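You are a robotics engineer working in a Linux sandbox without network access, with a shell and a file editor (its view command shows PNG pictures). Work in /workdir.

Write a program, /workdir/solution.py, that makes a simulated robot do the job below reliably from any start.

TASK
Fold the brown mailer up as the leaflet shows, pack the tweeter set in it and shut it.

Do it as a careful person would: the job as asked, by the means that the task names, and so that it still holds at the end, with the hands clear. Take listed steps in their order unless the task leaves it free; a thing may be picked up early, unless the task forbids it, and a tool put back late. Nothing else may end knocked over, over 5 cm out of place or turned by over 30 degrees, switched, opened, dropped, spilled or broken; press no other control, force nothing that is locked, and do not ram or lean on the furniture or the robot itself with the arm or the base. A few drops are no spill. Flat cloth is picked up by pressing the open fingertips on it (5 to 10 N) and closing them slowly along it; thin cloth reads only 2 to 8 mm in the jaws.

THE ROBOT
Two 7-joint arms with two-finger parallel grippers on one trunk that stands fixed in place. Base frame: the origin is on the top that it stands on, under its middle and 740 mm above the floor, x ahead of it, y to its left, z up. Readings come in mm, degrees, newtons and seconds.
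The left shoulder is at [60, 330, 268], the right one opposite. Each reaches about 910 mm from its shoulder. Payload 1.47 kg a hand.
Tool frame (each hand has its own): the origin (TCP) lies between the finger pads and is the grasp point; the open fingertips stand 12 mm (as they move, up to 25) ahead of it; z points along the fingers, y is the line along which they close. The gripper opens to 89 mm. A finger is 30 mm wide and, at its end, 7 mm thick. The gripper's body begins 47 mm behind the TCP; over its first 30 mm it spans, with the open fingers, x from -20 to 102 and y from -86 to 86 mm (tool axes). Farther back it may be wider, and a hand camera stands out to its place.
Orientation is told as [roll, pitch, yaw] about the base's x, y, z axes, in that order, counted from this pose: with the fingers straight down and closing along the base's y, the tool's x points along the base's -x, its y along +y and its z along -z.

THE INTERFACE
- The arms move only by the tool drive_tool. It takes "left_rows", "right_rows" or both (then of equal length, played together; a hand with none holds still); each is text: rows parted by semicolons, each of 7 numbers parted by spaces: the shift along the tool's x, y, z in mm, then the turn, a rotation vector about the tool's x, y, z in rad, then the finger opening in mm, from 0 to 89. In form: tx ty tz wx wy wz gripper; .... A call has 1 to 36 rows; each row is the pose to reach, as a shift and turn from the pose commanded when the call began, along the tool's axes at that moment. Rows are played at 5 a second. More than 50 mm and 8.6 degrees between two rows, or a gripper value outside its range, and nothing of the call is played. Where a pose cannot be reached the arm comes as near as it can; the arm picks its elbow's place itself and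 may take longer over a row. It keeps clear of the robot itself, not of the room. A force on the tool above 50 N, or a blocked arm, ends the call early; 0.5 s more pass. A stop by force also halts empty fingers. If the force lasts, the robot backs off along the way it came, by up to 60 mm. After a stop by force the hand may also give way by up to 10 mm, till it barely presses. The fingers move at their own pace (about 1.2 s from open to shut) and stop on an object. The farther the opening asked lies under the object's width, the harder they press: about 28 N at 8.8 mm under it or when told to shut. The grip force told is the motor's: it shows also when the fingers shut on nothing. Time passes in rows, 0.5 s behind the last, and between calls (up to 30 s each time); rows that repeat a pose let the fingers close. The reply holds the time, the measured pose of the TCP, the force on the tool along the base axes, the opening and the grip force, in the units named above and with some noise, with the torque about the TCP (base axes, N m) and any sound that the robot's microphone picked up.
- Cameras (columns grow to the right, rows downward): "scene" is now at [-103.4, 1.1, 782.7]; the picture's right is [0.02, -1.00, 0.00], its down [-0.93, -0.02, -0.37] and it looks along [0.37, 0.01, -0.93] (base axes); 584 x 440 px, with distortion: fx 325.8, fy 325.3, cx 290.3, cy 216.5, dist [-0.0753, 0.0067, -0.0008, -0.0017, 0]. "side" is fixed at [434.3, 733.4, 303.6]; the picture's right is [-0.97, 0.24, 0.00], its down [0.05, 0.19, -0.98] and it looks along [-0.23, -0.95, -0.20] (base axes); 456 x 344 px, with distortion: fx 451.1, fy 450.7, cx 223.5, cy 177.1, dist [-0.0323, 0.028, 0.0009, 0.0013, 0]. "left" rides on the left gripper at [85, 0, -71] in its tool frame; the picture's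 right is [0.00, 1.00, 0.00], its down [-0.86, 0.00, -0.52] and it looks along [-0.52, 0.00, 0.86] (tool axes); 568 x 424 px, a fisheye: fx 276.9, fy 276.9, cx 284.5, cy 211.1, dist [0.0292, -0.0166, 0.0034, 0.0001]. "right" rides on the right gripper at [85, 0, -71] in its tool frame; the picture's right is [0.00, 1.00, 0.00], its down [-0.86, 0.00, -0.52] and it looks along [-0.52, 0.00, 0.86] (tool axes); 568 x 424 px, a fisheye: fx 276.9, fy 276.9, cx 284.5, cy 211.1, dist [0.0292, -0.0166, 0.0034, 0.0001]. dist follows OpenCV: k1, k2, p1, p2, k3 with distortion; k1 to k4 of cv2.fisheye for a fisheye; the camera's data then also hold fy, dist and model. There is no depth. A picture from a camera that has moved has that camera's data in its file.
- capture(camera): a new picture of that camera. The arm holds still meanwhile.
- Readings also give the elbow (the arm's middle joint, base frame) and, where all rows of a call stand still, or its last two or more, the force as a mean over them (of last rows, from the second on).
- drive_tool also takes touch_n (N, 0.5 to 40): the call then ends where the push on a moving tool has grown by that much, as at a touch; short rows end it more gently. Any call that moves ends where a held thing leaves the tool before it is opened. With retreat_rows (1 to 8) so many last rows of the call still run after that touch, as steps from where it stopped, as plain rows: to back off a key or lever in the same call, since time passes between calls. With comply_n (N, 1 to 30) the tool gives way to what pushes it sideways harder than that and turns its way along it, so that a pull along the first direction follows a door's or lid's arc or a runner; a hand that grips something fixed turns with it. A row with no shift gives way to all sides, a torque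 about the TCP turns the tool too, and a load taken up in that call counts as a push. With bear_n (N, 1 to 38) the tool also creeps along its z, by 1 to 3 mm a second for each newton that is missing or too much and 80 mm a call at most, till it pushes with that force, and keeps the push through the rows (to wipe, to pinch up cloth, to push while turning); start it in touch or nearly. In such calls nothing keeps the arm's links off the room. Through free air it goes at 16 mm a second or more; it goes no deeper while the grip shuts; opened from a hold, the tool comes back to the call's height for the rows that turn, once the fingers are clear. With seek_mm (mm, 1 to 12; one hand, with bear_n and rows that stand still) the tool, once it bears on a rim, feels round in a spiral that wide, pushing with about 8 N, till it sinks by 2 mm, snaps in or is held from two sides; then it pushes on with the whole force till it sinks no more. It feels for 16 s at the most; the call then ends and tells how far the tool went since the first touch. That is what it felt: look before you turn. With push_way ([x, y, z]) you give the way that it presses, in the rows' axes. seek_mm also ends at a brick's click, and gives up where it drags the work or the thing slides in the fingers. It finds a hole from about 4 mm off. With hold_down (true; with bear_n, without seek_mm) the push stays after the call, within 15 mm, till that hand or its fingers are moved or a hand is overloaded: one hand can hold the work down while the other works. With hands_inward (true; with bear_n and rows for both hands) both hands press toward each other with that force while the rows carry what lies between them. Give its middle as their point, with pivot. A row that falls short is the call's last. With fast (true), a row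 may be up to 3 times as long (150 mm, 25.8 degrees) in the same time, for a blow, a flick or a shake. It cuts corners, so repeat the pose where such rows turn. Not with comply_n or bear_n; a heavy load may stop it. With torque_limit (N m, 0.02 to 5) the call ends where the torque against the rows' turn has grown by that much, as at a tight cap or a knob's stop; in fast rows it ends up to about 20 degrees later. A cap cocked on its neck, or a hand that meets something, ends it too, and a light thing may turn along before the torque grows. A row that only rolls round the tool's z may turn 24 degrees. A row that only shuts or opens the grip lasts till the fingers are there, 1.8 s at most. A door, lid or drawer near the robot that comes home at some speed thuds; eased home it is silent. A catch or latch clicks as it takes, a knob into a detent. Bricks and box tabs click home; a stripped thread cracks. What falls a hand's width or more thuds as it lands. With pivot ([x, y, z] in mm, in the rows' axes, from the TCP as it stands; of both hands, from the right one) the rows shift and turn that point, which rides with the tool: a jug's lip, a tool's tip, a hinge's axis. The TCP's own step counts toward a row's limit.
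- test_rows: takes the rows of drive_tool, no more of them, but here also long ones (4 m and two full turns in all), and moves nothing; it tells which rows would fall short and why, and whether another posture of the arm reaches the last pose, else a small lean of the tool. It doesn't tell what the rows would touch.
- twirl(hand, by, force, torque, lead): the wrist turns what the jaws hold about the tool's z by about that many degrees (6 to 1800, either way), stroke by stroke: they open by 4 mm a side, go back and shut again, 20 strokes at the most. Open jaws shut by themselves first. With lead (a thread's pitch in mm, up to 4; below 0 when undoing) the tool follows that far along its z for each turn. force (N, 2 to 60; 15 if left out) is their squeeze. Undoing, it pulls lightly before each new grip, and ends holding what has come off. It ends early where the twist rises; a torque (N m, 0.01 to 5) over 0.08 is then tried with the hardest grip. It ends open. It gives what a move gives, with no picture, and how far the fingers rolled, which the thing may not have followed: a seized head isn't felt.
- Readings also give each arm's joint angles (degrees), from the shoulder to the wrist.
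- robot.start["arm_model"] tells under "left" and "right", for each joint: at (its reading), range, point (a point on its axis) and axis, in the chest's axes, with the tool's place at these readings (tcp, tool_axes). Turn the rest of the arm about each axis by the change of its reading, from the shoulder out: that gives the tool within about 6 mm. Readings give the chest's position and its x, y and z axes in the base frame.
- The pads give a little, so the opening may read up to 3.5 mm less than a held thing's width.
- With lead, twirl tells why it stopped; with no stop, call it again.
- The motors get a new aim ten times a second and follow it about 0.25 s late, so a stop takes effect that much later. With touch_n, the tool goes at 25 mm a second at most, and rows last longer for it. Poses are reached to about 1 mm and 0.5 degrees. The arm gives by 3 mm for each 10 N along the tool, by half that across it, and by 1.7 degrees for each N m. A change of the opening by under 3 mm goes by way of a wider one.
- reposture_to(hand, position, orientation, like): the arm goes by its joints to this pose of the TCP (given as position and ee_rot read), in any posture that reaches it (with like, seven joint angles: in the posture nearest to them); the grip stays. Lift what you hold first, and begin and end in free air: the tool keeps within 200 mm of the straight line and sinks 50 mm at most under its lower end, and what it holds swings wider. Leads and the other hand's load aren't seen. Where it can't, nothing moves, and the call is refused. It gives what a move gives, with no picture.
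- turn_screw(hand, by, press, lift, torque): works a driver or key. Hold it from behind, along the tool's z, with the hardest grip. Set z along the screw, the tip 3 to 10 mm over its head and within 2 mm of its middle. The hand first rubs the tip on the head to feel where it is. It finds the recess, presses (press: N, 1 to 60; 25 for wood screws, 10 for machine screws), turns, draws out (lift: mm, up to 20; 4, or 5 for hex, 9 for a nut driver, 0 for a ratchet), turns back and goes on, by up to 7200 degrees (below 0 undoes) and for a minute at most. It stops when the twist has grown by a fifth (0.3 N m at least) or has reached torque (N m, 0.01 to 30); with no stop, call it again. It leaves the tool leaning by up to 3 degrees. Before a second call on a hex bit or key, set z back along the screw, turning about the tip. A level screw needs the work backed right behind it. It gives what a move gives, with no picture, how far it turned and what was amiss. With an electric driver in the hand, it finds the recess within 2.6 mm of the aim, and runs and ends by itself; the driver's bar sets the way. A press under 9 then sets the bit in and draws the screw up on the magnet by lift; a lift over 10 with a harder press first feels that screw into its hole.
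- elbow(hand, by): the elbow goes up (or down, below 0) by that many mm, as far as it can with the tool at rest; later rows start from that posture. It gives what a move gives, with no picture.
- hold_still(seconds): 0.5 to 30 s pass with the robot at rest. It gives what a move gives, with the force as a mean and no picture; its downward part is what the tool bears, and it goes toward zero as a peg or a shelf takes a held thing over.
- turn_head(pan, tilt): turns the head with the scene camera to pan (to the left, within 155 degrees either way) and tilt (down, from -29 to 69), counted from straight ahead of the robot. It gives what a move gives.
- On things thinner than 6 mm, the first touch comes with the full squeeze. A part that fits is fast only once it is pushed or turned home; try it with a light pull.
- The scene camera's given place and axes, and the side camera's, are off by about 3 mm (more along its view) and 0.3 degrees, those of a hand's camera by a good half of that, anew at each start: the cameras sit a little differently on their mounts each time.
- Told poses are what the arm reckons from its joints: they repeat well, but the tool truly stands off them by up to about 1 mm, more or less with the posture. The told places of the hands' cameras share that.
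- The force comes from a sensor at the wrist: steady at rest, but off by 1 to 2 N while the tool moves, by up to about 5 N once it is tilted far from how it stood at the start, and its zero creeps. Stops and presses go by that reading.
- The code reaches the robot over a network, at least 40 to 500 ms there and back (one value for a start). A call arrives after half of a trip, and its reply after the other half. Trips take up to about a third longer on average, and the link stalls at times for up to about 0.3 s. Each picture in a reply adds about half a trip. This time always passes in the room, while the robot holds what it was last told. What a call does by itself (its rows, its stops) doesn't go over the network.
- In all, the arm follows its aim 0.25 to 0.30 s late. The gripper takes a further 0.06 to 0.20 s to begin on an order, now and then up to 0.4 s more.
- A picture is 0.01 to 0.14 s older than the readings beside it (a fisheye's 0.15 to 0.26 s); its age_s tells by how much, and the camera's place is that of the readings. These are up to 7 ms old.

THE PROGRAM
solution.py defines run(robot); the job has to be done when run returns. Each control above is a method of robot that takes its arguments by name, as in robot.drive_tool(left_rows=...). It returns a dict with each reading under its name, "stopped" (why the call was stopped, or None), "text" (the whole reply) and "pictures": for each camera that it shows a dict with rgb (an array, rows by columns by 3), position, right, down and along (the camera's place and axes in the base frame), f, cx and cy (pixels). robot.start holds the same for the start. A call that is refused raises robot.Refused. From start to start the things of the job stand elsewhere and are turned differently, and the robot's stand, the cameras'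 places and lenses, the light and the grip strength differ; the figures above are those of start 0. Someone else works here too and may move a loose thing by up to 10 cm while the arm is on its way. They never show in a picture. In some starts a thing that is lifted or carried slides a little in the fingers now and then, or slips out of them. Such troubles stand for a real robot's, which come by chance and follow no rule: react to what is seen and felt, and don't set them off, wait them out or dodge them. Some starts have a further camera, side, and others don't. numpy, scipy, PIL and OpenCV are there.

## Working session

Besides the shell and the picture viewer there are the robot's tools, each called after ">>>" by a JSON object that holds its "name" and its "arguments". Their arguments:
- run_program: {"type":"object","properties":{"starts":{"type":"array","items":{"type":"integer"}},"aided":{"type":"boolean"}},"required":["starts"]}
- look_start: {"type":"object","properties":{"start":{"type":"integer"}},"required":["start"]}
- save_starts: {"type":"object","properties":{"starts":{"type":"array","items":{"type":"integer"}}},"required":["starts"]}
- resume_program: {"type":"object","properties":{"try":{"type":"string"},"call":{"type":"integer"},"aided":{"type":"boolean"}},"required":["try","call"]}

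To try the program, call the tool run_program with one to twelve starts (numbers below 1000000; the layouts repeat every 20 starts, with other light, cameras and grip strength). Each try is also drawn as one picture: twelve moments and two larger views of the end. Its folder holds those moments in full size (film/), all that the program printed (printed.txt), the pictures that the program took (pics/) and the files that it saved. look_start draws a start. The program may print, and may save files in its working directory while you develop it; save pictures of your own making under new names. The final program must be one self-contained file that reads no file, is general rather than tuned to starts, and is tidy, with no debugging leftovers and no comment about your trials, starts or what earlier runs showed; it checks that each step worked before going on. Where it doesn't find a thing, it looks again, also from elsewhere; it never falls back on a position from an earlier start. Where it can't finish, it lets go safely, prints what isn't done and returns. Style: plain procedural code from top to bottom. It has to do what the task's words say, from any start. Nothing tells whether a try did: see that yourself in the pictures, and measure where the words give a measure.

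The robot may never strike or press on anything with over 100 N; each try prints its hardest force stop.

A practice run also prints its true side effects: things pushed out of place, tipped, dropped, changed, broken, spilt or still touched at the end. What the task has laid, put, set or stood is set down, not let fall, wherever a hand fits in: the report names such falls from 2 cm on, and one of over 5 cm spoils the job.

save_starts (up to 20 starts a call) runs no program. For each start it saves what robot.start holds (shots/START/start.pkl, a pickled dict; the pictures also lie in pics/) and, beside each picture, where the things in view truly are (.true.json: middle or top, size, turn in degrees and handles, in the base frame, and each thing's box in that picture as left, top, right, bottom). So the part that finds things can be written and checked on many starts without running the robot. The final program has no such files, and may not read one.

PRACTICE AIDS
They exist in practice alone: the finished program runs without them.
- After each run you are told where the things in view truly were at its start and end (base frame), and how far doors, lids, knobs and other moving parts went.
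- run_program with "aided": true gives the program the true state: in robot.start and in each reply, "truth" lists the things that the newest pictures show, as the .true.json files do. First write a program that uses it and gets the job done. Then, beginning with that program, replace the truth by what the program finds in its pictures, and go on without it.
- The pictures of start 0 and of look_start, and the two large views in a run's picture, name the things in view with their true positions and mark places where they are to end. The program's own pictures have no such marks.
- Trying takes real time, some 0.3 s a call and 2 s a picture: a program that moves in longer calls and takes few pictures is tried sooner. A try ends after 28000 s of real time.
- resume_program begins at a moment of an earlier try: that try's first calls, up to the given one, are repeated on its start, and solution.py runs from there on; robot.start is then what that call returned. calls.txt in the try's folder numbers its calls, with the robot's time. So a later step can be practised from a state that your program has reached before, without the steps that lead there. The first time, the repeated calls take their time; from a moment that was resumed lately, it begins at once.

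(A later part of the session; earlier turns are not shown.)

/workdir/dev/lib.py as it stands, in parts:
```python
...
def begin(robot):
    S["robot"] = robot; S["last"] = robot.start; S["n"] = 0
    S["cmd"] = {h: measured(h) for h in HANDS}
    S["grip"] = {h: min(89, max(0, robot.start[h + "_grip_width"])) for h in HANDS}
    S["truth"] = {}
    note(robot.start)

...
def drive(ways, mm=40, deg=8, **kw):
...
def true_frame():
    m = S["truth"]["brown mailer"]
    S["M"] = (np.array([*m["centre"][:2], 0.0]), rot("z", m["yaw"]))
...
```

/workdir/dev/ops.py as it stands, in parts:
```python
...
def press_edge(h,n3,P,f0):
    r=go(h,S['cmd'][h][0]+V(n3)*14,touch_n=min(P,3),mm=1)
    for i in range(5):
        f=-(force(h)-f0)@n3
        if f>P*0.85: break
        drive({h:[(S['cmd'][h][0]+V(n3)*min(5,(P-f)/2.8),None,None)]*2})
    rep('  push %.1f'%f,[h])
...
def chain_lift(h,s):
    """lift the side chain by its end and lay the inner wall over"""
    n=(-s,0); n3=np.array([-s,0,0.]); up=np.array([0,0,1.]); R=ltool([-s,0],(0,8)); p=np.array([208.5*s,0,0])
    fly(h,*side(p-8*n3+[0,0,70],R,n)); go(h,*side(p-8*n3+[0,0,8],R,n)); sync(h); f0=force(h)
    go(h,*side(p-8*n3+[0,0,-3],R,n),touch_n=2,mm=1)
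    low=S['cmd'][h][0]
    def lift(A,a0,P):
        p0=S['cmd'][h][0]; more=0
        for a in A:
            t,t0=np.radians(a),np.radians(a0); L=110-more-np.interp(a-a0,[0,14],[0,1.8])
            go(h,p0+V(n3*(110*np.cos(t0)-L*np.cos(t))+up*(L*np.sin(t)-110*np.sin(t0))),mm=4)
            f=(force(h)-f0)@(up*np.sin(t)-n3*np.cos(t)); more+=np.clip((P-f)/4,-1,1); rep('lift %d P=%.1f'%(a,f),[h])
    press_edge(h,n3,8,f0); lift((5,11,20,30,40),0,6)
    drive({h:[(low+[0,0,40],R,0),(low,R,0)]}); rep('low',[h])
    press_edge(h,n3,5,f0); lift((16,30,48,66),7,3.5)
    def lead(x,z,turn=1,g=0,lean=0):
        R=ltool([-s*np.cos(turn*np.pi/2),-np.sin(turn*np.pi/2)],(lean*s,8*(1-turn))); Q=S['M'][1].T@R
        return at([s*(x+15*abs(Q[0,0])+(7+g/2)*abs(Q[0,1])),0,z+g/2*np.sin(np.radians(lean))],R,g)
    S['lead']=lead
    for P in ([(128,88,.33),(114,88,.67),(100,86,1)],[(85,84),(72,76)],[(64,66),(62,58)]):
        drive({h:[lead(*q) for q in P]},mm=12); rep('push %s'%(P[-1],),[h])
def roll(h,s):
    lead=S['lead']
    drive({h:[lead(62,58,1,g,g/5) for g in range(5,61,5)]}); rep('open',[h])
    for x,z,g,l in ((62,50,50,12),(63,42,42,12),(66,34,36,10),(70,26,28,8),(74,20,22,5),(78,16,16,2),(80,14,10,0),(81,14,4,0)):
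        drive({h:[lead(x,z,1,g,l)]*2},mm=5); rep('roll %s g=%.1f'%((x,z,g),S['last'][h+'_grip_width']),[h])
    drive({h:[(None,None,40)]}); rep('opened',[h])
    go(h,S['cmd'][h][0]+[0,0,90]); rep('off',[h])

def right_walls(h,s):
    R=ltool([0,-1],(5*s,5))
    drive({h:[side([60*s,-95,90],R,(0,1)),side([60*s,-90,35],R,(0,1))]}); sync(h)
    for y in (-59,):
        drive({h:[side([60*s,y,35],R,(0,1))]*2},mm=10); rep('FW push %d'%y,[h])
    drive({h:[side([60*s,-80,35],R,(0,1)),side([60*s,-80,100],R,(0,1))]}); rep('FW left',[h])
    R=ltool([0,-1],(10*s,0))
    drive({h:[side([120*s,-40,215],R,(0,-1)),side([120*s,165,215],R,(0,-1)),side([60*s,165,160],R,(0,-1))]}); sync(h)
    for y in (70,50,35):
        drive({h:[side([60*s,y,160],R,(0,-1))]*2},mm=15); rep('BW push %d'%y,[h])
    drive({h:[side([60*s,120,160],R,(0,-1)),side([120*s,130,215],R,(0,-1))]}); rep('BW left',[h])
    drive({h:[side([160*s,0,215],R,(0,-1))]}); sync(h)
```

```bash
cd /workdir; python3 - <<'E'
s=open('/workdir/dev/ops.py').read()
s=s.replace("press_edge(h,n3,8,f0); lift((5,11,20,30,40),0,6)","press_edge(h,n3,11,f0); lift((5,11,17,24),0,10)")
s=s.replace("press_edge(h,n3,5,f0); lift((16,30,48,66),7,3.5)","press_edge(h,n3,3.5,f0); lift((12,20,32,48,66),6,2.5)")
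s=s.replace("drive({h:[(low+[0,0,40],R,0),(low,R,0)]})","drive({h:[(low+[0,0,30],R,0),(low+[0,0,0.5],R,0)]})")
s=s.replace("for y in (70,50,35):","for y in (60,):")
open('/workdir/dev/ops.py','w').write(s)
E
grep -n "touch_n=2" runs/030_start7/trace.txt | cut -c1-60; awk '$2>345 && $2<372' runs/030_start7/calls.txt | tr '\n' ';'; grep -E "^t=3(5|6)" runs/030_start7/trace.txt | cut -c1-50
cat > solution.py <<'E'
import sys; sys.path.insert(0,'/workdir/dev')
from ops import *
from lib import print
def run(robot):
    begin(robot); true_frame()
    chain_lift('right',1)
    roll('right',1)
E
```

```text
39:t=362.7 touch_n=2 R [231.    0.1   0.9] F[ 0.3  0.2 -0.6]
193 346.0 s drive_tool;194 346.8 s drive_tool;195 349.0 s drive_tool;196 350.2 s drive_tool;197 351.2 s drive_tool;198 353.0 s drive_tool;199 354.5 s drive_tool;200 355.3 s drive_tool;201 358.3 s drive_tool;202 359.4 s drive_tool;203 360.2 s drive_tool;204 362.7 s drive_tool;205 364.5 s drive_tool;206 365.5 s drive_tool;207 366.5 s drive_tool;208 367.5 s drive_tool;209 368.5 s drive_tool;210 369.7 s drive_tool;211 370.9 s drive_tool;t=350.2  R [ 60.   65.4 159.5] F[0.6 2.1 0.1] g0  
t=351.2  R [ 60.9  52.  159.3] F[ 3.   6.7 -0.6] g
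t=353.0  R [119.8 144.  214.8] F[ 0.5 -0.  -0.4] g
t=354.5  R [160.1  14.6 214.6] F[ 0.   0.3 -0.6] g
t=355.3  R [159.9  14.6 214.5] F[ 0.2  0.3 -0.5] g
t=358.3  R [231.6  -0.1  69.3] F[ 0.5  0.1 -0.7] g
t=359.4  R [230.9  -0.7   8. ] F[ 0.1  0.4 -0.6] g
t=360.2  R [230.8  -0.3   7.9] F[ 0.2  0.4 -0.4] g
t=362.7 touch_n=2 R [231.    0.1   0.9] F[ 0.3  0.
t=364.5 touch_n=3 R [227.9  -0.3   0.9] F[ 0.5  0.
t=365.5  R [225.2  -0.    1.1] F[ 0.6  0.2 -0.6] g
t=366.5  R [223.3  -0.4   1.1] F[5.5 1.8 1.1] g0  
t=367.5  R [223.3  -0.4   1.1] F[5.4 1.8 1.1] g0  
t=368.5  R [223.3  -0.6   1.2] F[9.6 3.1 2.3] g0  
t=369.7  R [222.8  -1.4   8.8] F[ 7.4  0.7 -0.5] g
```

>>> {"name": "resume_program", "arguments": {"try": "030_start7", "call": 200, "aided": true}}

```text
start 7: the program ran to its end; ended at 409 s after 35 calls; force stops 0; side effects: pk mailer is still touched; picture: runs/031_start7/film.png
truly, at the start (base frame, mm): brown mailer middle [246.0, -151.0, 2.0], turned 79.0 degrees; tweeter set middle [205.0, 242.0, 19.0], turned 65.0 degrees; brown mailer inside top [242.0, -150.0, 3.0], turned 79.0 degrees; brown mailer right inner wall middle [280.0, 30.0, 2.0], turned to 0.0 degrees (shut 90.0, open 0.0); brown mailer left front ear middle [305.0, -283.0, 2.0], turned to -0.0 degrees (shut 90.0, open 0.0); brown mailer right wall top middle [275.0, 1.0, 2.0], turned to 0.0 degrees (shut 90.0, open 0.0); brown mailer right front ear middle [349.0, -48.0, 2.0], turned to -0.0 degrees (shut 90.0, open 0.0); brown mailer right outer wall middle [269.0, -28.0, 2.0], turned to -0.0 degrees (shut 90.0, open 0.0); brown mailer front wall middle [328.0, -166.0, 2.0], turned to 0.0 degrees (shut 90.0, open 0.0); brown mailer left wall top middle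 [218.0, -303.0, 2.0], turned to 0.0 degrees (shut 90.0, open 0.0); brown mailer left outer wall middle [224.0, -274.0, 2.0], turned to -0.0 degrees (shut 90.0, open 0.0); brown mailer left inner wall middle [213.0, -332.0, 2.0], turned to 0.0 degrees (shut 90.0, open 0.0); brown mailer right back ear middle [188.0, -18.0, 2.0], turned to 0.0 degrees (shut 90.0, open 0.0); brown mailer left back ear middle [144.0, -254.0, 2.0], turned to 0.0 degrees (shut 90.0, open 0.0); brown mailer right lid wing middle [103.0, -16.0, 2.0], turned to 0.0 degrees (shut 90.0, open 0.0); brown mailer back wall middle [165.0, -136.0, 2.0], turned to -0.0 degrees (shut 90.0, open 0.0)
truly, at the end (base frame, mm): brown mailer middle [230.0, 49.0, 2.0], turned -91.0 degrees; tweeter set middle [232.0, 331.0, 19.0], turned 180.0 degrees; brown mailer inside top [234.0, 49.0, 3.0], turned -91.0 degrees; brown mailer left outer wall middle [232.0, 174.0, 2.0], turned to 0.3 degrees (shut 90.0, open 0.0); brown mailer right inner wall middle [227.0, -60.0, 61.0], turned to 65.2 degrees (shut 90.0, open 0.0); brown mailer left front ear middle [167.0, 169.0, 26.0], turned to -11.7 degrees (shut 90.0, open 0.0); brown mailer right lid wing middle [301.0, -59.0, 109.0], turned to 0.3 degrees (shut 90.0, open 0.0); brown mailer front wall middle [169.0, 50.0, 27.0], turned to 81.6 degrees (shut 90.0, open 0.0); brown mailer right wall top middle [227.0, -84.0, 46.0], turned to 37.4 degrees (shut 90.0, open 0.0); brown mailer left back ear middle [295.0, 167.0, 26.0], turned to -1.0 degrees (shut 90.0, open 0.0); brown mailer left wall top middle [233.0, 203.0, 2.0], turned to 0.8 degrees (shut 90.0, open 0.0); brown mailer back wall middle [292.0, 47.0, 27.0], turned to 76.8 degrees (shut 90.0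, open 0.0); brown mailer right back ear middle [266.0, -50.0, 32.0], turned to 83.7 degrees (shut 90.0, open 0.0); brown mailer right front ear middle [192.0, -49.0, 30.0], turned to 81.6 degrees (shut 90.0, open 0.0); brown mailer right outer wall middle [227.0, -67.0, 22.0], turned to 50.5 degrees (shut 90.0, open 0.0); brown mailer lid middle [303.0, 47.0, 108.0], turned to 7.9 degrees (shut 90.0, open 0.0)
truly, parts that move: brown mailer right inner wall turns from 90 (shut) to 0 (open) degrees: 0 at the start, -1.2 to 119 on the way, 65.2 at the end; brown mailer left front ear turns from 90 (shut) to 0 (open) degrees: -0 at the start, -11.8 to -0 on the way, -11.7 at the end; brown mailer right wall top turns from 90 (shut) to 0 (open) degrees: 0 at the start, 0 to 71.1 on the way, 37.4 at the end; brown mailer right front ear turns from 90 (shut) to 0 (open) degrees: -0 at the start, -11.8 to 156.4 on the way, 81.6 at the end; brown mailer right outer wall turns from 90 (shut) to 0 (open) degrees: -0 at the start, -0 to 93.2 on the way, 50.5 at the end; brown mailer front wall turns from 90 (shut) to 0 (open) degrees: 0 at the start, 0 to 88.8 on the way, 81.6 at the end; brown mailer left wall top turns from 90 (shut) to 0 (open) degrees: 0 at the start, 0 to 0.9 on the way, 0.8 at the end; brown mailer left outer wall turns from 90 (shut) to 0 (open) degrees: -0 at the start, -0 to 0.3 on the way, 0.3 at the end
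```

```bash
cd /workdir; dev/lg | sed -E 's/lfe=-1[12]\.. //g; s/LID=[678](\..)? //'
```

```text
 push 11.3 R tip=[223.3 -0.4 1. ] F=[11.6 2.2 3.6] | M=[229, 48, 2.0] -91 FW=83.2 BW=76.8 rfe=81.5 rbe=83.6 
 lift 5 P=10.7 R tip=[222.4 -1.7 8.8] F=[11. 1.9 -0.1] | M=[229, 49, 2.0] -91 FW=83.2 BW=76.7 rfe=81.5 rbe=83.6 rt=2.6 ri=2.5
 lift 11 P=9.0 R tip=[219.6 -1.5 21. ] F=[9.2 0.9 0.8] | M=[229, 49, 2.0] -91 FW=83.2 BW=76.7 rfe=81.5 rbe=83.6 rt=10.5 ri=10.4
 lift 17 P=7.1 R tip=[215.8 -1.4 31.8] F=[7.3 0.3 0.9] | M=[229, 49, 2.0] -91 FW=83.2 BW=76.7 rfe=81.5 rbe=83.6 ro=3.1 rt=13.8 ri=13.4
 lift 24 P=5.6 R tip=[209.5 -1.1 43.6] F=[5.7 -0.5 1.2] | M=[229, 49, 2.0] -91 FW=83.2 BW=76.7 rfe=81.5 rbe=83.6 ro=5.9 rt=20.8 ri=15
 low R tip=[231.7 -0.1 1.4] F=[0.5 0.1 -0.4] | M=[229, 49, 2.0] -91 FW=83.2 BW=76.7 rbe=83.6 rt=3.7 LID=8.1
 push 6.3 R tip=[222.9 -0.6 0.8] F=[6.6 2.2 0.6] | M=[229, 49, 2.0] -91 FW=83.2 BW=76.7 rfe=81.5 rbe=83.6 rt=3.6 
 lift 12 P=8.3 R tip=[221.5 -0.9 12. ] F=[8.6 1. 0.3] | M=[229, 49, 2.0] -91 FW=83.2 BW=76.7 rfe=81.5 rbe=83.6 rt=9.8 ri=4
 lift 20 P=6.6 R tip=[216.7 -0.8 26.9] F=[6.9 1. 0.8] | M=[229, 49, 2.0] -91 FW=83.2 BW=76.7 rfe=81.5 rbe=83.6 rt=16.9 ri=10.4
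 lift 32 P=4.5 R tip=[206.9 -0.7 48. ] F=[4.8 -0.1 0.7] | M=[229, 49, 2.0] -91 FW=83.2 BW=76.7 rfe=81.5 rbe=83.6 ro=10.1 rt=21.8 ri=13.4
 lift 48 R tip=[186.3 -0.3 72.5] F=[2.4 -0.4 -0.1] | M=[229, 49, 2.0] -91 FW=83.2 BW=76.7 rfe=81.5 rbe=83.6 ro=23.3 rt=30.8 ri=12.6
 lift 66 R tip=[157.3 -0.8 90.4] F=[1.9 0.2 -0.2] | M=[229, 49, 2.0] -91 FW=83.2 BW=76.7 rfe=81.5 rbe=83.6 ro=40.6 rt=35.9 ri=11.8
 push (100, 86, 1) R tip=[107.3 -0.4 85.4] F=[1.2 0. 0.1] | M=[229, 49, 2.0] -91 FW=81.3 BW=76 rfe=87.3 rbe=86.4 ro=79.9 rt=25.5 ri=5.2
 push (72, 76) R tip=[79.4 -0.1 76. ] F=[2.7 0.8 0.8] | M=[229, 49, 2.0] -91 FW=81.1 BW=75.9 rfe=104.4 rbe=98.7 ro=92.3 rt=36.7 ri=9.8 LID=8
 push (62, 58) R tip=[68.9 -0.1 59.3] F=[2.8 0.3 3.4] | M=[229, 49, 2.0] -91 FW=80.9 BW=77.1 rfe=111 rbe=105.9 ro=93.2 rt=67.1 ri=17.1 LID=8
 open R tip=[98.3 -0.2 64.5] F=[0.4 1.1 0.7] | M=[229, 49, 2.0] -91 FW=80.9 BW=77.3 rfe=89.4 rbe=93.1 ro=89.2 rt=58.4 ri=10.2
 roll (62, 50, 50) g=49.9 R tip=[93. 0. 55.8] F=[0.3 -0.3 1.9] | M=[229, 49, 2.0] -91 FW=80.9 BW=77.4 rfe=88.7 rbe=91.7 ro=86.4 rt=71.1 ri=16.8
 roll (63, 42, 42) g=42.5 R tip=[89.8 0.5 48.7] F=[-0.1 -1.6 3.7] | M=[230, 49, 2.0] -91 FW=80.9 BW=77.9 rfe=88.7 rbe=92 ro=86.5 rt=68.7 ri=36
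 roll (66, 34, 36) g=36.1 R tip=[89.5 0.8 38.4] F=[-0.3 0.7 2.9] | M=[230, 49, 2.0] -91 FW=80.9 BW=78.3 rfe=88.9 rbe=88.7 ro=87.1 rt=63.5 ri=67
 roll (70, 26, 28) g=28.8 R tip=[88.6 0.8 30.6] F=[-1.9 1.1 3.7] | M=[230, 49, 2.0] -91 FW=80.9 BW=78.5 rfe=89.1 rbe=89 ro=88 rt=59.9 ri=86.8
 roll (74, 20, 22) g=22.9 R tip=[88.2 1.5 24.1] F=[-3.4 1.2 4.3] | M=[230, 49, 2.0] -91 FW=80.9 BW=79 rfe=89.2 rbe=89.1 ro=88.6 rt=57.3 ri=99.4
 roll (78, 16, 16) g=18.7 R tip=[89.8 1.5 21.3] F=[-2.5 -0.5 9.1] | M=[230, 49, 2.0] -91 FW=80.9 BW=79.5 rfe=89.3 rbe=89.4 ro=89.1 rt=57.1 ri=106.8
 roll (80, 14, 10) g=14.3 R tip=[91.8 1.5 16.9] F=[4.4 1.5 10.4] | M=[230, 49, 2.0] -91 FW=81.1 BW=80.5 rfe=89.5 rbe=89.7 ro=89.7 rt=59.3 ri=112.6
 roll (81, 14, 4) g=9.2 R tip=[93.9 1.5 15.8] F=[11.5 3.2 11.1] | M=[230, 49, 2.0] -91 FW=81.5 BW=81.4 rfe=90 rbe=90 ro=90.5 rt=60.5 ri=119
 opened R tip=[93.9 1.6 16.9] F=[-0.4 0.1 0.1] | M=[230, 49, 2.0] -91 FW=81.6 BW=81.6 rfe=89.2 rbe=89.2 ro=88.6 rt=56.5 ri=101.5
 off R tip=[89.8 -0.5 104.3] F=[0.3 0. -0.6] | M=[230, 49, 2.0] -91 FW=81.6 BW=76.8 rfe=81.6 rbe=83.7 ro=50.5 rt=37.4 ri=65.3 LID=7.9
235 408.8 s drive_tool
21:22
```

```bash
cd /workdir; ls; cat dev/lib.py; cat dev/ops.py; cat solution.py
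```

```text
dev
m0.png
m10.png
pics
runs
shots
solution.py
start0
v.png
v2.png
import numpy as np, cv2, json, pickle
from scipy.spatial.transform import Rotation as Rot, Slerp
np.set_printoptions(suppress=True, precision=1, linewidth=160)
R0 = np.diag([-1.0, 1.0, -1.0])
HANDS = ("left", "right")
S = {}

def rot(axis, deg):
    v = np.eye(3)["xyz".index(axis)] if isinstance(axis, str) else np.asarray(axis, float) / np.linalg.norm(axis)
    return Rot.from_rotvec(v * np.radians(deg)).as_matrix()

def measured(hand):
    r = S["last"]
    return np.array(r[hand + "_position"], float), Rot.from_euler("xyz", r[hand + "_ee_rot"], degrees=True).as_matrix() @ R0

def begin(robot):
    S["robot"] = robot; S["last"] = robot.start; S["n"] = 0
    S["cmd"] = {h: measured(h) for h in HANDS}
    S["grip"] = {h: min(89, max(0, robot.start[h + "_grip_width"])) for h in HANDS}
    S["truth"] = {}
    note(robot.start)

def note(r):
    S["last"] = r
    for t in r.get("truth", None) or []:
        if isinstance(t, dict): S["truth"][t["name"]] = t
    return r

def steps(p0, R0_, p1, R1, mm, deg):
    ang = np.degrees(Rot.from_matrix(R0_.T @ R1).magnitude())
    return max(1, int(np.ceil(max(np.linalg.norm(p1 - p0) / mm, ang / deg) - 1e-6)))

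def expand(ways, mm=40, deg=8):
    """ways: {hand: [(p,R,g),...]} equal length; returns dense rows"""
    cur = {h: (S["cmd"][h][0], S["cmd"][h][1], S["grip"][h]) for h in ways}
    out = {h: [] for h in ways}
    for i in range(max(len(w) for w in ways.values())):
        nxt = {}
        for h, w in ways.items():
            p, R, g = w[min(i, len(w) - 1)]
            nxt[h] = (cur[h][0] if p is None else np.asarray(p, float), cur[h][1] if R is None else R, cur[h][2] if g is None else g)
        n = max(steps(*cur[h][:2], *nxt[h][:2], mm, deg) for h in ways)
        for h in ways:
            a, b = cur[h], nxt[h]
            w = Rot.from_matrix(a[1].T @ b[1]).as_rotvec()
            for k in range(1, n + 1):
                out[h].append((a[0] + (b[0] - a[0]) * k / n, a[1] @ Rot.from_rotvec(w * k / n).as_matrix(), a[2] + (b[2] - a[2]) * k / n))
        cur = nxt
    return out

def rows_text(hand, rows):
    p0, Rc = S["cmd"][hand]
    return "; ".join("%.2f %.2f %.2f %.5f %.5f %.5f %.1f" % (*(Rc.T @ (p - p0)), *Rot.from_matrix(Rc.T @ R).as_rotvec(), min(89, max(0, g))) for p, R, g in rows)

def drive(ways, mm=40, deg=8, **kw):
    dense = expand(ways, mm, deg)
    n = len(next(iter(dense.values())))
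    i = 0
    while i < n:
        j = min(n, i + 36)
        for h in dense:
            for k in range(i, j):
                if Rot.from_matrix(S["cmd"][h][1].T @ dense[h][k][1]).magnitude() > 2.8:
                    j = min(j, k); break
        before = dict(S["cmd"])
        args = {h + "_rows": rows_text(h, dense[h][i:j]) for h in dense}
        r = note(S["robot"].drive_tool(**args, **kw))
        S["n"] += 1
        trace(r, list(dense), kw)
        for h in dense:
            p, R, g = dense[h][j - 1]
            S["grip"][h] = g
            S["cmd"][h] = (p, R)
            if r["stopped"] or "bear_n" in kw or "comply_n" in kw:
                pm, Rm = measured(h)
                moved = np.linalg.norm(p - before[h][0]) > 0.01 or "bear_n" in kw
                if moved:
                    f = Rm.T @ np.array(r[h + "_wrist_force"])
                    if "bear_n" in kw and not r["stopped"]:
                        d = R[:, 2] @ (pm - p) - 0.3 * f[2]
                        S["cmd"][h] = (p + R[:, 2] * d, R)
                    else:
                        line = [before[h]] + [x[:2] for x in dense[h][i:j]]
                        best = None
                        for (a, Ra), (b, Rb) in zip(line, line[1:]):
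                            t = np.clip((pm - a) @ (b - a) / ((b - a) @ (b - a) + 1e-9), 0, 1)
                            c = a + (b - a) * t
                            if best is None or np.linalg.norm(c - pm) < best[0]:
                                best = (np.linalg.norm(c - pm), c, Ra @ Rot.from_rotvec(Rot.from_matrix(Ra.T @ Rb).as_rotvec() * t).as_matrix())
                        S["cmd"][h] = best[1:]
            else:
                e = np.linalg.norm(measured(h)[0] - p)
                why = [l for l in r["text"].split("\n") if l.startswith(h) and "out of reach" in l]
                if why or e > 9: print("  !! off", h, measured(h)[0] - p, why)
                if why:
                    S["cmd"][h] = measured(h)
                    if e > 6: raise SystemExit("short")
        if r["stopped"]:
            if "touch_n" not in kw: print("  stopped:", r["stopped"][:90])
            return r
        i = j
    return r

def go(hand, p=None, R=None, g=None, **kw):
    return drive({hand: [(p, R, g)]}, **kw)

def down(yaw):
    return rot("z", yaw) @ R0

def show(tag=""):
    r = S["last"]
    print(tag, "t=%.1f" % r["t"], " ".join("%s p=%s r=%s F=%s g=%.1f" % (h[0], np.array(r[h + "_position"]), np.array(r[h + "_ee_rot"]), np.array(r[h + "_wrist_force"]), r[h + "_grip_width"]) for h in HANDS))

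def snap(cam):
    r = S["robot"].capture(camera=cam)
    if "left_position" in r: note(r)
    else:
        for t in r.get("truth", None) or []: S["truth"][t["name"]] = t
    return r["pictures"][cam]

from kin import *
import io
LOG = open("log.txt", "w")
_print = print
def print(*a):
    _print(*a, file=LOG); LOG.flush()

def joints(hand):
    return np.array(S["last"][hand + "_joint angles"])

def repose(hand, p, R, q=None):
    p = np.asarray(p, float)
    if q is None: q, e = natural(hand, p, R)
    eul = Rot.from_matrix(R @ R0).as_euler("xyz", degrees=True)
    r = note(S["robot"].reposture_to(hand=hand, position=[float(v) for v in p], orientation=[float(v) for v in eul], like=[float(v) for v in q]))
    S["cmd"][hand] = (p, R) if np.linalg.norm(measured(hand)[0] - p) < 2 else measured(hand)
    print("repose", hand, q, joints(hand), measured(hand)[0] - p, r["stopped"])
    return r

def tip(g):
    s = (g / 2 - 9) / 55
    return 12 + 55 * np.sqrt(1 - s * s) - 42.0

def axes(z, xhint):
    z = np.asarray(z, float) / np.linalg.norm(z)
    x = np.asarray(xhint, float); x = x - z * (x @ z); x /= np.linalg.norm(x)
    return np.column_stack([x, np.cross(z, x), z])

SHORT = {"front wall": "FW", "back wall": "BW", "left front ear": "lfe", "right front ear": "rfe", "left back ear": "lbe", "right back ear": "rbe", "left outer wall": "lo", "left wall top": "lt", "left inner wall": "li", "right outer wall": "ro", "right wall top": "rt", "right inner wall": "ri", "lid": "LID", "left lid wing": "lw", "right lid wing": "rw", "tuck flap": "TF"}
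def angles():
    T = {t["name"]: t for t in S["last"].get("truth") or []}
    m = T.get("brown mailer")
    s = "" if not m else "M=%s %g tilt%g " % (m["centre"], m["yaw"], m["tilt"])
    return s + " ".join("%s=%g" % (v, T["brown mailer " + k]["now"]) for k, v in SHORT.items() if "brown mailer " + k in T and abs(T["brown mailer " + k]["now"]) > 0.4)

def true_frame():
    m = S["truth"]["brown mailer"]
    S["M"] = (np.array([*m["centre"][:2], 0.0]), rot("z", m["yaw"]))
def W(p): return S["M"][0] + S["M"][1] @ np.asarray(p, float)
def V(v): return S["M"][1] @ np.asarray(v, float)
def Loc(p): return S["M"][1].T @ (np.asarray(p, float) - S["M"][0])
def tool(z, x): return axes(V(z), V(x))
def at(p, R, g=0, off=(0, 0, 0)):
    """pose with the fingertips' middle (plus off, tool axes) at mailer point p"""
    return W(p) - R @ (np.array([0, 0, tip(g)]) + off), R, g
def rep(tag="", hands=HANDS):
    if S.get("quiet"): return
    r = S["last"]
    o = ""
    for h in hands:
        p, R = measured(h)
        o += " %s tip=%s F=%s" % (h[0].upper(), Loc(p + R[:, 2] * tip(r[h + "_grip_width"])), S["M"][1].T @ np.array(r[h + "_wrist_force"]))
    print("#%s" % S["robot_calls"]() if "robot_calls" in S else "", tag, o, "|", angles(), "|", r.get("sound", "") or "")

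def sync(hand):
    r = drive({hand: [(None, None, None)]})
    S["cmd"][hand] = measured(hand)
def tiploc(h):
    p, R = measured(h)
    return Loc(p + R[:, 2] * tip(S["last"][h + "_grip_width"]))
def hold(h, p, R, n=10, g=0):
    go(h, *at(np.add(p, [0, 0, 15]), R, g))
    go(h, *at(np.add(p, [0, 0, -5]), R, g), touch_n=3, mm=2)
    way = [float(v) for v in R.T @ [0, 0, -1]]
    p0 = S["cmd"][h]
    drive({h: [(None, None, None)] * 5}, bear_n=n, hold_down=True, push_way=way)
    S["cmd"][h] = (np.r_[p0[0][:2], measured(h)[0][2] - 0.3 * n], p0[1])
def still(h, n=3):
    return drive({h: [(None, None, None)] * n})

def vert(az=0, lean=(0, 0)):
    """tool pointing down, camera toward azimuth az; the wrist leans by lean=(deg toward +x, deg toward +y)"""
    return axes([-np.tan(np.radians(lean[0])), -np.tan(np.radians(lean[1])), -1], [np.cos(np.radians(az)), np.sin(np.radians(az)), 0])
def tipat(p, R, g=0, off=(0, 0, 0)):
    return np.asarray(p, float) - R @ (np.array([0, 0, tip(g)]) + off), R, g
HOME = {"left": np.array([300, 230, 260.0]), "right": np.array([300, -230, 260.0])}
def go_home(g=0):
    order = sorted(HANDS, key=lambda h: -measured(h)[0][1] * (1 if h == "left" else -1))
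    for h in order:
        repose(h, HOME[h], vert(0))
    drive({h: [(None, None, g)] * 6 for h in HANDS})

def ltool(cam, lean=(0, 0)):
    """tool in the mailer frame: camera toward cam (x,y); wrist leans by (deg toward +x, deg toward +y)"""
    return S["M"][1] @ axes([-np.tan(np.radians(lean[0])), -np.tan(np.radians(lean[1])), -1], [*cam, 0])
def face(p, R, n, g=0):
    """pose with the bottom edge of the finger face that looks along n (mailer frame) at p"""
    return at(p, R, g, np.array([0, (7 + g / 2) * np.sign(R[:, 1] @ V([*n, 0])), 0]))
def lift_off(h, dz=100):
    go(h, measured(h)[0] + [0, 0, 0], None) if False else None
    go(h, S["cmd"][h][0] + [0, 0, dz]); sync(h)
def force(h): return S["M"][1].T @ np.array(S["last"][h + "_wrist_force"])

TRACE = open("trace.txt", "w")
def trace(r, hands, kw):
    if "M" not in S: return
    o = "t=%.1f %s" % (r["t"], ",".join("%s=%s" % kv for kv in kw.items() if kv[0] != "push_way"))
    for h in hands:
        o += " %s %s F%s g%.0f" % (h[0].upper(), tiploc(h), force(h), r[h + "_grip_width"])
    _print(o, "STOP" if r["stopped"] else "", angles(), r.get("sound", "") or "", file=TRACE); TRACE.flush()

def split(h, p, R):
    """lean (rotation vector) and the camera's azimuth counted from the arm's own direction"""
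    ax = np.cross([0, 0, -1.0], R[:, 2]); s = np.linalg.norm(ax)
    lean = ax / max(s, 1e-9) * np.arctan2(s, -R[2, 2])
    x = Rot.from_rotvec(-lean).apply(R[:, 0])
    return lean, (np.degrees(np.arctan2(x[1], x[0])) - armaz(h, p, R[:, 2]) + 180) % 360 - 180
def armaz(h, p, z):
    w = p - 247 * z
    return np.degrees(np.arctan2(w[1] - (330 if h == "left" else -330), w[0] - 60))
def flight(h, p, R, g, start=None):
    p0, Ra = start or S["cmd"][h]
    (l0, a0), (l1, a1) = split(h, p0, Ra), split(h, p, R)
    n = int(abs(a1 - a0) / 30) + 1; out = []
    for u in np.arange(1, n + 1) / n:
        q = p0 + (p - p0) * u; L = Rot.from_rotvec(l0 + (l1 - l0) * u).as_matrix()
        out.append((q, L @ vert(a0 + (a1 - a0) * u + armaz(h, q, -L[:, 2])), g))
    return out
def fly(h, p, R, g=0):
    return drive({h: flight(h, p, R, g)})
from lib import *
from lib import print
import geo
def gap(): return geo.dist(geo.cloud(*measured('left'),S['grip']['left']),*measured('right'),S['grip']['right'])
def side(p,R,n,g=0):
    """pose with the bottom edge of the fingers' side that looks along n (mailer frame) at p"""
    return at(p,R,g,np.array([15*np.sign(R[:,0]@V([*n[:2],0])),0,0]))
def hold(h,p,R,n,g=0):
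    fly(h,*at([*p,110],R,g),); go(h,*at([*p,18],R,g)); sync(h)
    go(h,*at([*p,-3],R,g),touch_n=3,mm=2)
    p0=S['cmd'][h]
    drive({h:[(None,None,None)]*8},bear_n=n,hold_down=True,push_way=[float(v) for v in R.T@[0,0,-1]])
    S['cmd'][h]=(np.r_[p0[0][:2],measured(h)[0][2]-0.3*n],p0[1])
def unhold(h,up=110,aside=(0,0)):
    p,R=measured(h)
    go(h,S['cmd'][h][0]+[0,0,25],mm=10); sync(h)
    go(h,S['cmd'][h][0]+V([*aside,up-25]))
def press_edge(h,n3,P,f0):
    r=go(h,S['cmd'][h][0]+V(n3)*14,touch_n=min(P,3),mm=1)
    for i in range(5):
        f=-(force(h)-f0)@n3
        if f>P*0.85: break
        drive({h:[(S['cmd'][h][0]+V(n3)*min(5,(P-f)/2.8),None,None)]*2})
    rep('  push %.1f'%f,[h])
def edge_fold(h,p,n,L,P,tops,R,Rlate,r=43):
    """lift the flap whose free edge is at p (n: toward the crease, L away) and fold it to top degrees"""
    n3=np.array([*n,0.]); up=np.array([0,0,1.]); p=np.array([*p,0.]); crease=p+[0,0,1.5]+n3*L
    drive({h:[side(p-7*n3+[0,0,100],R,n),side(p-7*n3+[0,0,8],R,n)]}); sync(h); f0=force(h)
    go(h,*side(p-7*n3+[0,0,-3],R,n),touch_n=2,mm=1)
    low=S['cmd'][h][0]
    press_edge(h,n3,P,f0); p0=S['cmd'][h][0]
    arc=lambda a,slack=0,drop=0:(p0+V(n3*(L*(1-np.cos(np.radians(a)))-slack)+up*(L*np.sin(np.radians(a))-drop)),R,0)
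    drive({h:[arc(a) for a in (8,16,24,30)]}); rep('first',[h])
    drive({h:[(low+[0,0,15],R,0),(low,R,0)]}); rep('low',[h])
    press_edge(h,n3,P*0.5,f0); p0=S['cmd'][h][0]
    def late(a):
        t=np.radians(a); u=np.interp(a,[50,100],[0,1]); RR=R@Rot.from_rotvec(u*Rot.from_matrix(R.T@Rlate).as_rotvec()).as_matrix()
        if a<90: return side(crease-n3*(L*np.cos(t)-np.interp(a,[20,60],[P*0.17,0.5]))+up*(L*np.sin(t)-(L-r)),RR,n)
        return side(crease-n3*(r*np.cos(t)-0.5*np.sin(t))+up*(r*np.sin(t)-1.5*np.cos(t)),RR,n)
    drive({h:[late(a) for a in (20,26,33,40,50)]}); rep('early',[h]); back=50
    for top in tops:
        drive({h:[late(a) for a in np.arange(back+10,top,10)]+[late(top)]*2}); rep('top',[h])
        back=top*0.5-15
        drive({h:[late(a) for a in np.arange(top,back,-12)]+[late(back)]}); rep('back',[h])
    drive({h:[(late(back)[0]+V(-n3*10+up*10),None,None),(late(back)[0]+V(-n3*10+up*90),None,None)]}); sync(h); rep('off',[h])
def fold_front():
    true_frame()
    hold('left',[42,40],ltool([1,0],(0,25)),30); rep('hold'); true_frame()
    edge_fold('right',[42,-109.7],(0,1),53.2,18,[148,148,148,152],ltool([0,-1],(10,0)),ltool([0,-1],(15,-10)))
    unhold('left')
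def raise_flap():
    true_frame()
    go('left',*at([0,285,130],ltool([0,1],(12,0))))
    hold('right',[10,150],ltool([1,0],(0,-22)),30); rep('hold'); true_frame()
    edge_fold('left',[10,265],(0,-1),45.8,18,[120],ltool([0,1],(12,0)),ltool([0,1],(15,5)),36)
    unhold('right')
def raise_back():
    true_frame()
    hold('right',[78,-15],ltool([0,-1],(35,-5)),25); rep('hold'); true_frame()
    def pose(a,el,g,r=162.7,d=20):
        t=np.radians(a); R=S['M'][1]@rot('x',el-90)@axes([0,0,-1],[-1,0,0])
        c=np.array([0,56.5+r*np.cos(t),1.5+r*np.sin(t)]); u=np.array([0,np.cos(np.radians(el)),np.sin(np.radians(el))])
        return at(c+u*d,R,0)[:2]+(g,)
    fly('left',*pose(0,75,44,d=110)); go('left',*pose(0,70,44,d=60)); sync('left')
    drive({'left':[pose(0,68,44)]},mm=10); drive({'left':[pose(0,68,0)]}); rep('pinched',['left']); print(S['last']['left_grip_width'])
    el=lambda a: np.interp(a,[0,105,150],[70,80,105])
    for A in (np.arange(5,31,5),np.arange(36,61,6),np.arange(66,91,6),np.arange(95,106,5)):
        drive({'left':[pose(a,el(a),0,r=np.interp(a,[90,114],[162.7,161])) for a in A]}); rep('arc %g'%A[-1],['left'])
    print(gap())
    unhold('right',120,(90,-60)); rep('holder off',['left'])
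    for A in (np.arange(110,131,4),np.arange(134,155,4)):
        drive({'left':[pose(a,el(a),0,r=161) for a in A]}); rep('arc %g'%A[-1],['left'])
    for i in range(2):
        drive({'left':[pose(a,el(a),0,r=161) for a in np.arange(148,111,-6)]}); rep('back',['left'])
        drive({'left':[pose(a,el(a),0,r=161) for a in np.arange(118,155,4)]}); rep('again',['left'])
    drive({'left':[pose(a,np.interp(a,[82,148],[82,105]),0,r=162) for a in np.arange(148,81,-6)]}); rep('back',['left'])
    drive({'left':[pose(82,82,40)]}); drive({'left':[pose(82,82,40,d=90)]}); sync('left'); rep('off')

def station(x,y,yaw): S['M']=(np.array([x,y,0.]),rot('z',yaw))
def carry(h,xm,cam,path,lean=0):
    """pinch the front wall and slide the box along path"""
    true_frame()
    R=S['M'][1]@rot('x',5)@axes([-np.tan(np.radians(lean)),0,-1],[cam,0,0]); R0_=S['M'][1].T@R
    c=np.array([xm,-59,28.])
    fly(h,*at(c+[0,-8,130],R,40)); go(h,*at(c+[0,-4,40],R,0)[:2],40); sync(h)
    go(h,*at(c,R,0)[:2],40); go(h,g=0); rep('FW pinched %.1f'%S['last'][h+'_grip_width'],[h])
    way=[]
    for st in path:
        station(*st); way.append(at(c+[0,0,0.5],S['M'][1]@R0_))
    drive({h:way},mm=15,deg=4); rep('carried',[h])
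    go(h,g=40); go(h,S['cmd'][h][0]+V([0,-8,130])); sync(h); rep('off')

def ear_pose(s,w,phi,z=13,back=0):
    r=np.interp(phi,[30,90],[46,36]) if w>0 else 35
    t=np.radians(phi); d=np.array([s*np.cos(t),-w*np.sin(t),0]); n=np.array([-s*np.sin(t),-w*np.cos(t),0])
    if w>0: R=ltool([-s*np.interp(phi,[30,90],[0,0.35]),-1],(s*np.interp(phi,[30,60,160],[36,31,33]),np.interp(phi,[30,70],[8,0])))
    else: R=ltool([0,-1],(s*np.interp(phi,[60,150],[0,10]),np.interp(phi,[0,90],[8,3])))
    Q=S['M'][1].T@R
    return at(np.array([95*s,58.5*w,z])+d*r-n*(1.5+back+(4*np.interp(phi,[30,90],[1,0]) if w<0 else 0)+15*abs(n@Q[:,0])+7*abs(n@Q[:,1])),R)
def ear(h,s,w,tops=(160,160)):
    p,R,g=ear_pose(s,w,-12 if w<0 else -2,back=10)
    fly(h,p+V([10*s,25,110] if w>0 else [0,0,60]),R); go(h,p+V([10*s if w>0 else 0,0,30])); sync(h); go(h,p,R)
    drive({h:[ear_pose(s,w,a) for a in [0,15,30,45,60,75,90,105,120]]})
    for top in tops:
        drive({h:[ear_pose(s,w,a) for a in (135,150,160,top,top)]}); rep('ear %d'%top,[h])
        drive({h:[ear_pose(s,w,a) for a in (145,130,115,100,85,70)]}); rep('ear back',[h])
        if top is not tops[-1]: drive({h:[ear_pose(s,w,a) for a in (85,100,120)]})
    if w>0: go(h,*at([135*s,10,75],ltool([0,-1],(15*s,5))))
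    else: go(h,S['cmd'][h][0]+V([5*s,0,60]))
    sync(h); rep('off',[h])
def base_hold(h,s,n=25):
    true_frame(); hold(h,[-62*s,-12],ltool([-s,0],(-10*s,0)),n,38); rep('hold'); true_frame()
def park(h,to,lean,flip=0):
    T=S['truth']['tweeter set']; c=np.array([*T['centre'][:2],12.]); az=(T['yaw']+90)%180-90+flip
    R=rot('z',az)@vert(0,(lean,0)); fly(h,*tipat(c+[0,0,150],R,89)); go(h,*tipat(c+[0,0,45],R,89)); sync(h); go(h,*tipat(c,R,57)[:2],89); go(h,g=45); print('grip',S['last'][h+'_grip_width'])
    go(h,tipat(c+[0,0,40],R,57)[0]); R=vert(0,(lean,0)); fly(h,tipat([*to,52],R,57)[0],R,45); go(h,tipat([*to,20],R,57)[0]);  go(h,tipat([*to,8],R,57)[0],touch_n=2,mm=3); go(h,g=89); go(h,tipat([*to,200],R,57)[0]); sync(h)

def chain_lift(h,s):
    """lift the side chain by its end and lay the inner wall over"""
    n=(-s,0); n3=np.array([-s,0,0.]); up=np.array([0,0,1.]); R=ltool([-s,0],(0,8)); p=np.array([208.5*s,0,0])
    fly(h,*side(p-8*n3+[0,0,70],R,n)); go(h,*side(p-8*n3+[0,0,8],R,n)); sync(h); f0=force(h)
    go(h,*side(p-8*n3+[0,0,-3],R,n),touch_n=2,mm=1)
    low=S['cmd'][h][0]
    def lift(A,a0,P):
        p0=S['cmd'][h][0]; more=0
        for a in A:
            t,t0=np.radians(a),np.radians(a0); L=110-more-np.interp(a-a0,[0,14],[0,1.8])
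            go(h,p0+V(n3*(110*np.cos(t0)-L*np.cos(t))+up*(L*np.sin(t)-110*np.sin(t0))),mm=4)
            f=(force(h)-f0)@(up*np.sin(t)-n3*np.cos(t)); more+=np.clip((P-f)/4,-1,1); rep('lift %d P=%.1f'%(a,f),[h])
    press_edge(h,n3,11,f0); lift((5,11,17,24),0,10)
    drive({h:[(low+[0,0,30],R,0),(low+[0,0,0.5],R,0)]}); rep('low',[h])
    press_edge(h,n3,3.5,f0); lift((12,20,32,48,66),6,2.5)
    def lead(x,z,turn=1,g=0,lean=0):
        R=ltool([-s*np.cos(turn*np.pi/2),-np.sin(turn*np.pi/2)],(lean*s,8*(1-turn))); Q=S['M'][1].T@R
        return at([s*(x+15*abs(Q[0,0])+(7+g/2)*abs(Q[0,1])),0,z+g/2*np.sin(np.radians(lean))],R,g)
    S['lead']=lead
    for P in ([(128,88,.33),(114,88,.67),(100,86,1)],[(85,84),(72,76)],[(64,66),(62,58)]):
        drive({h:[lead(*q) for q in P]},mm=12); rep('push %s'%(P[-1],),[h])
def roll(h,s):
    lead=S['lead']
    drive({h:[lead(62,58,1,g,g/5) for g in range(5,61,5)]}); rep('open',[h])
    for x,z,g,l in ((62,50,50,12),(63,42,42,12),(66,34,36,10),(70,26,28,8),(74,20,22,5),(78,16,16,2),(80,14,10,0),(81,14,4,0)):
        drive({h:[lead(x,z,1,g,l)]*2},mm=5); rep('roll %s g=%.1f'%((x,z,g),S['last'][h+'_grip_width']),[h])
    drive({h:[(None,None,40)]}); rep('opened',[h])
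    go(h,S['cmd'][h][0]+[0,0,90]); rep('off',[h])

def right_walls(h,s):
    R=ltool([0,-1],(5*s,5))
    drive({h:[side([60*s,-95,90],R,(0,1)),side([60*s,-90,35],R,(0,1))]}); sync(h)
    for y in (-59,):
        drive({h:[side([60*s,y,35],R,(0,1))]*2},mm=10); rep('FW push %d'%y,[h])
    drive({h:[side([60*s,-80,35],R,(0,1)),side([60*s,-80,100],R,(0,1))]}); rep('FW left',[h])
    R=ltool([0,-1],(10*s,0))
    drive({h:[side([120*s,-40,215],R,(0,-1)),side([120*s,165,215],R,(0,-1)),side([60*s,165,160],R,(0,-1))]}); sync(h)
    for y in (60,):
        drive({h:[side([60*s,y,160],R,(0,-1))]*2},mm=15); rep('BW push %d'%y,[h])
    drive({h:[side([60*s,120,160],R,(0,-1)),side([120*s,130,215],R,(0,-1))]}); rep('BW left',[h])
    drive({h:[side([160*s,0,215],R,(0,-1))]}); sync(h)
import sys; sys.path.insert(0,'/workdir/dev')
from ops import *
from lib import print
def run(robot):
    begin(robot); true_frame()
    chain_lift('right',1)
    roll('right',1)
```

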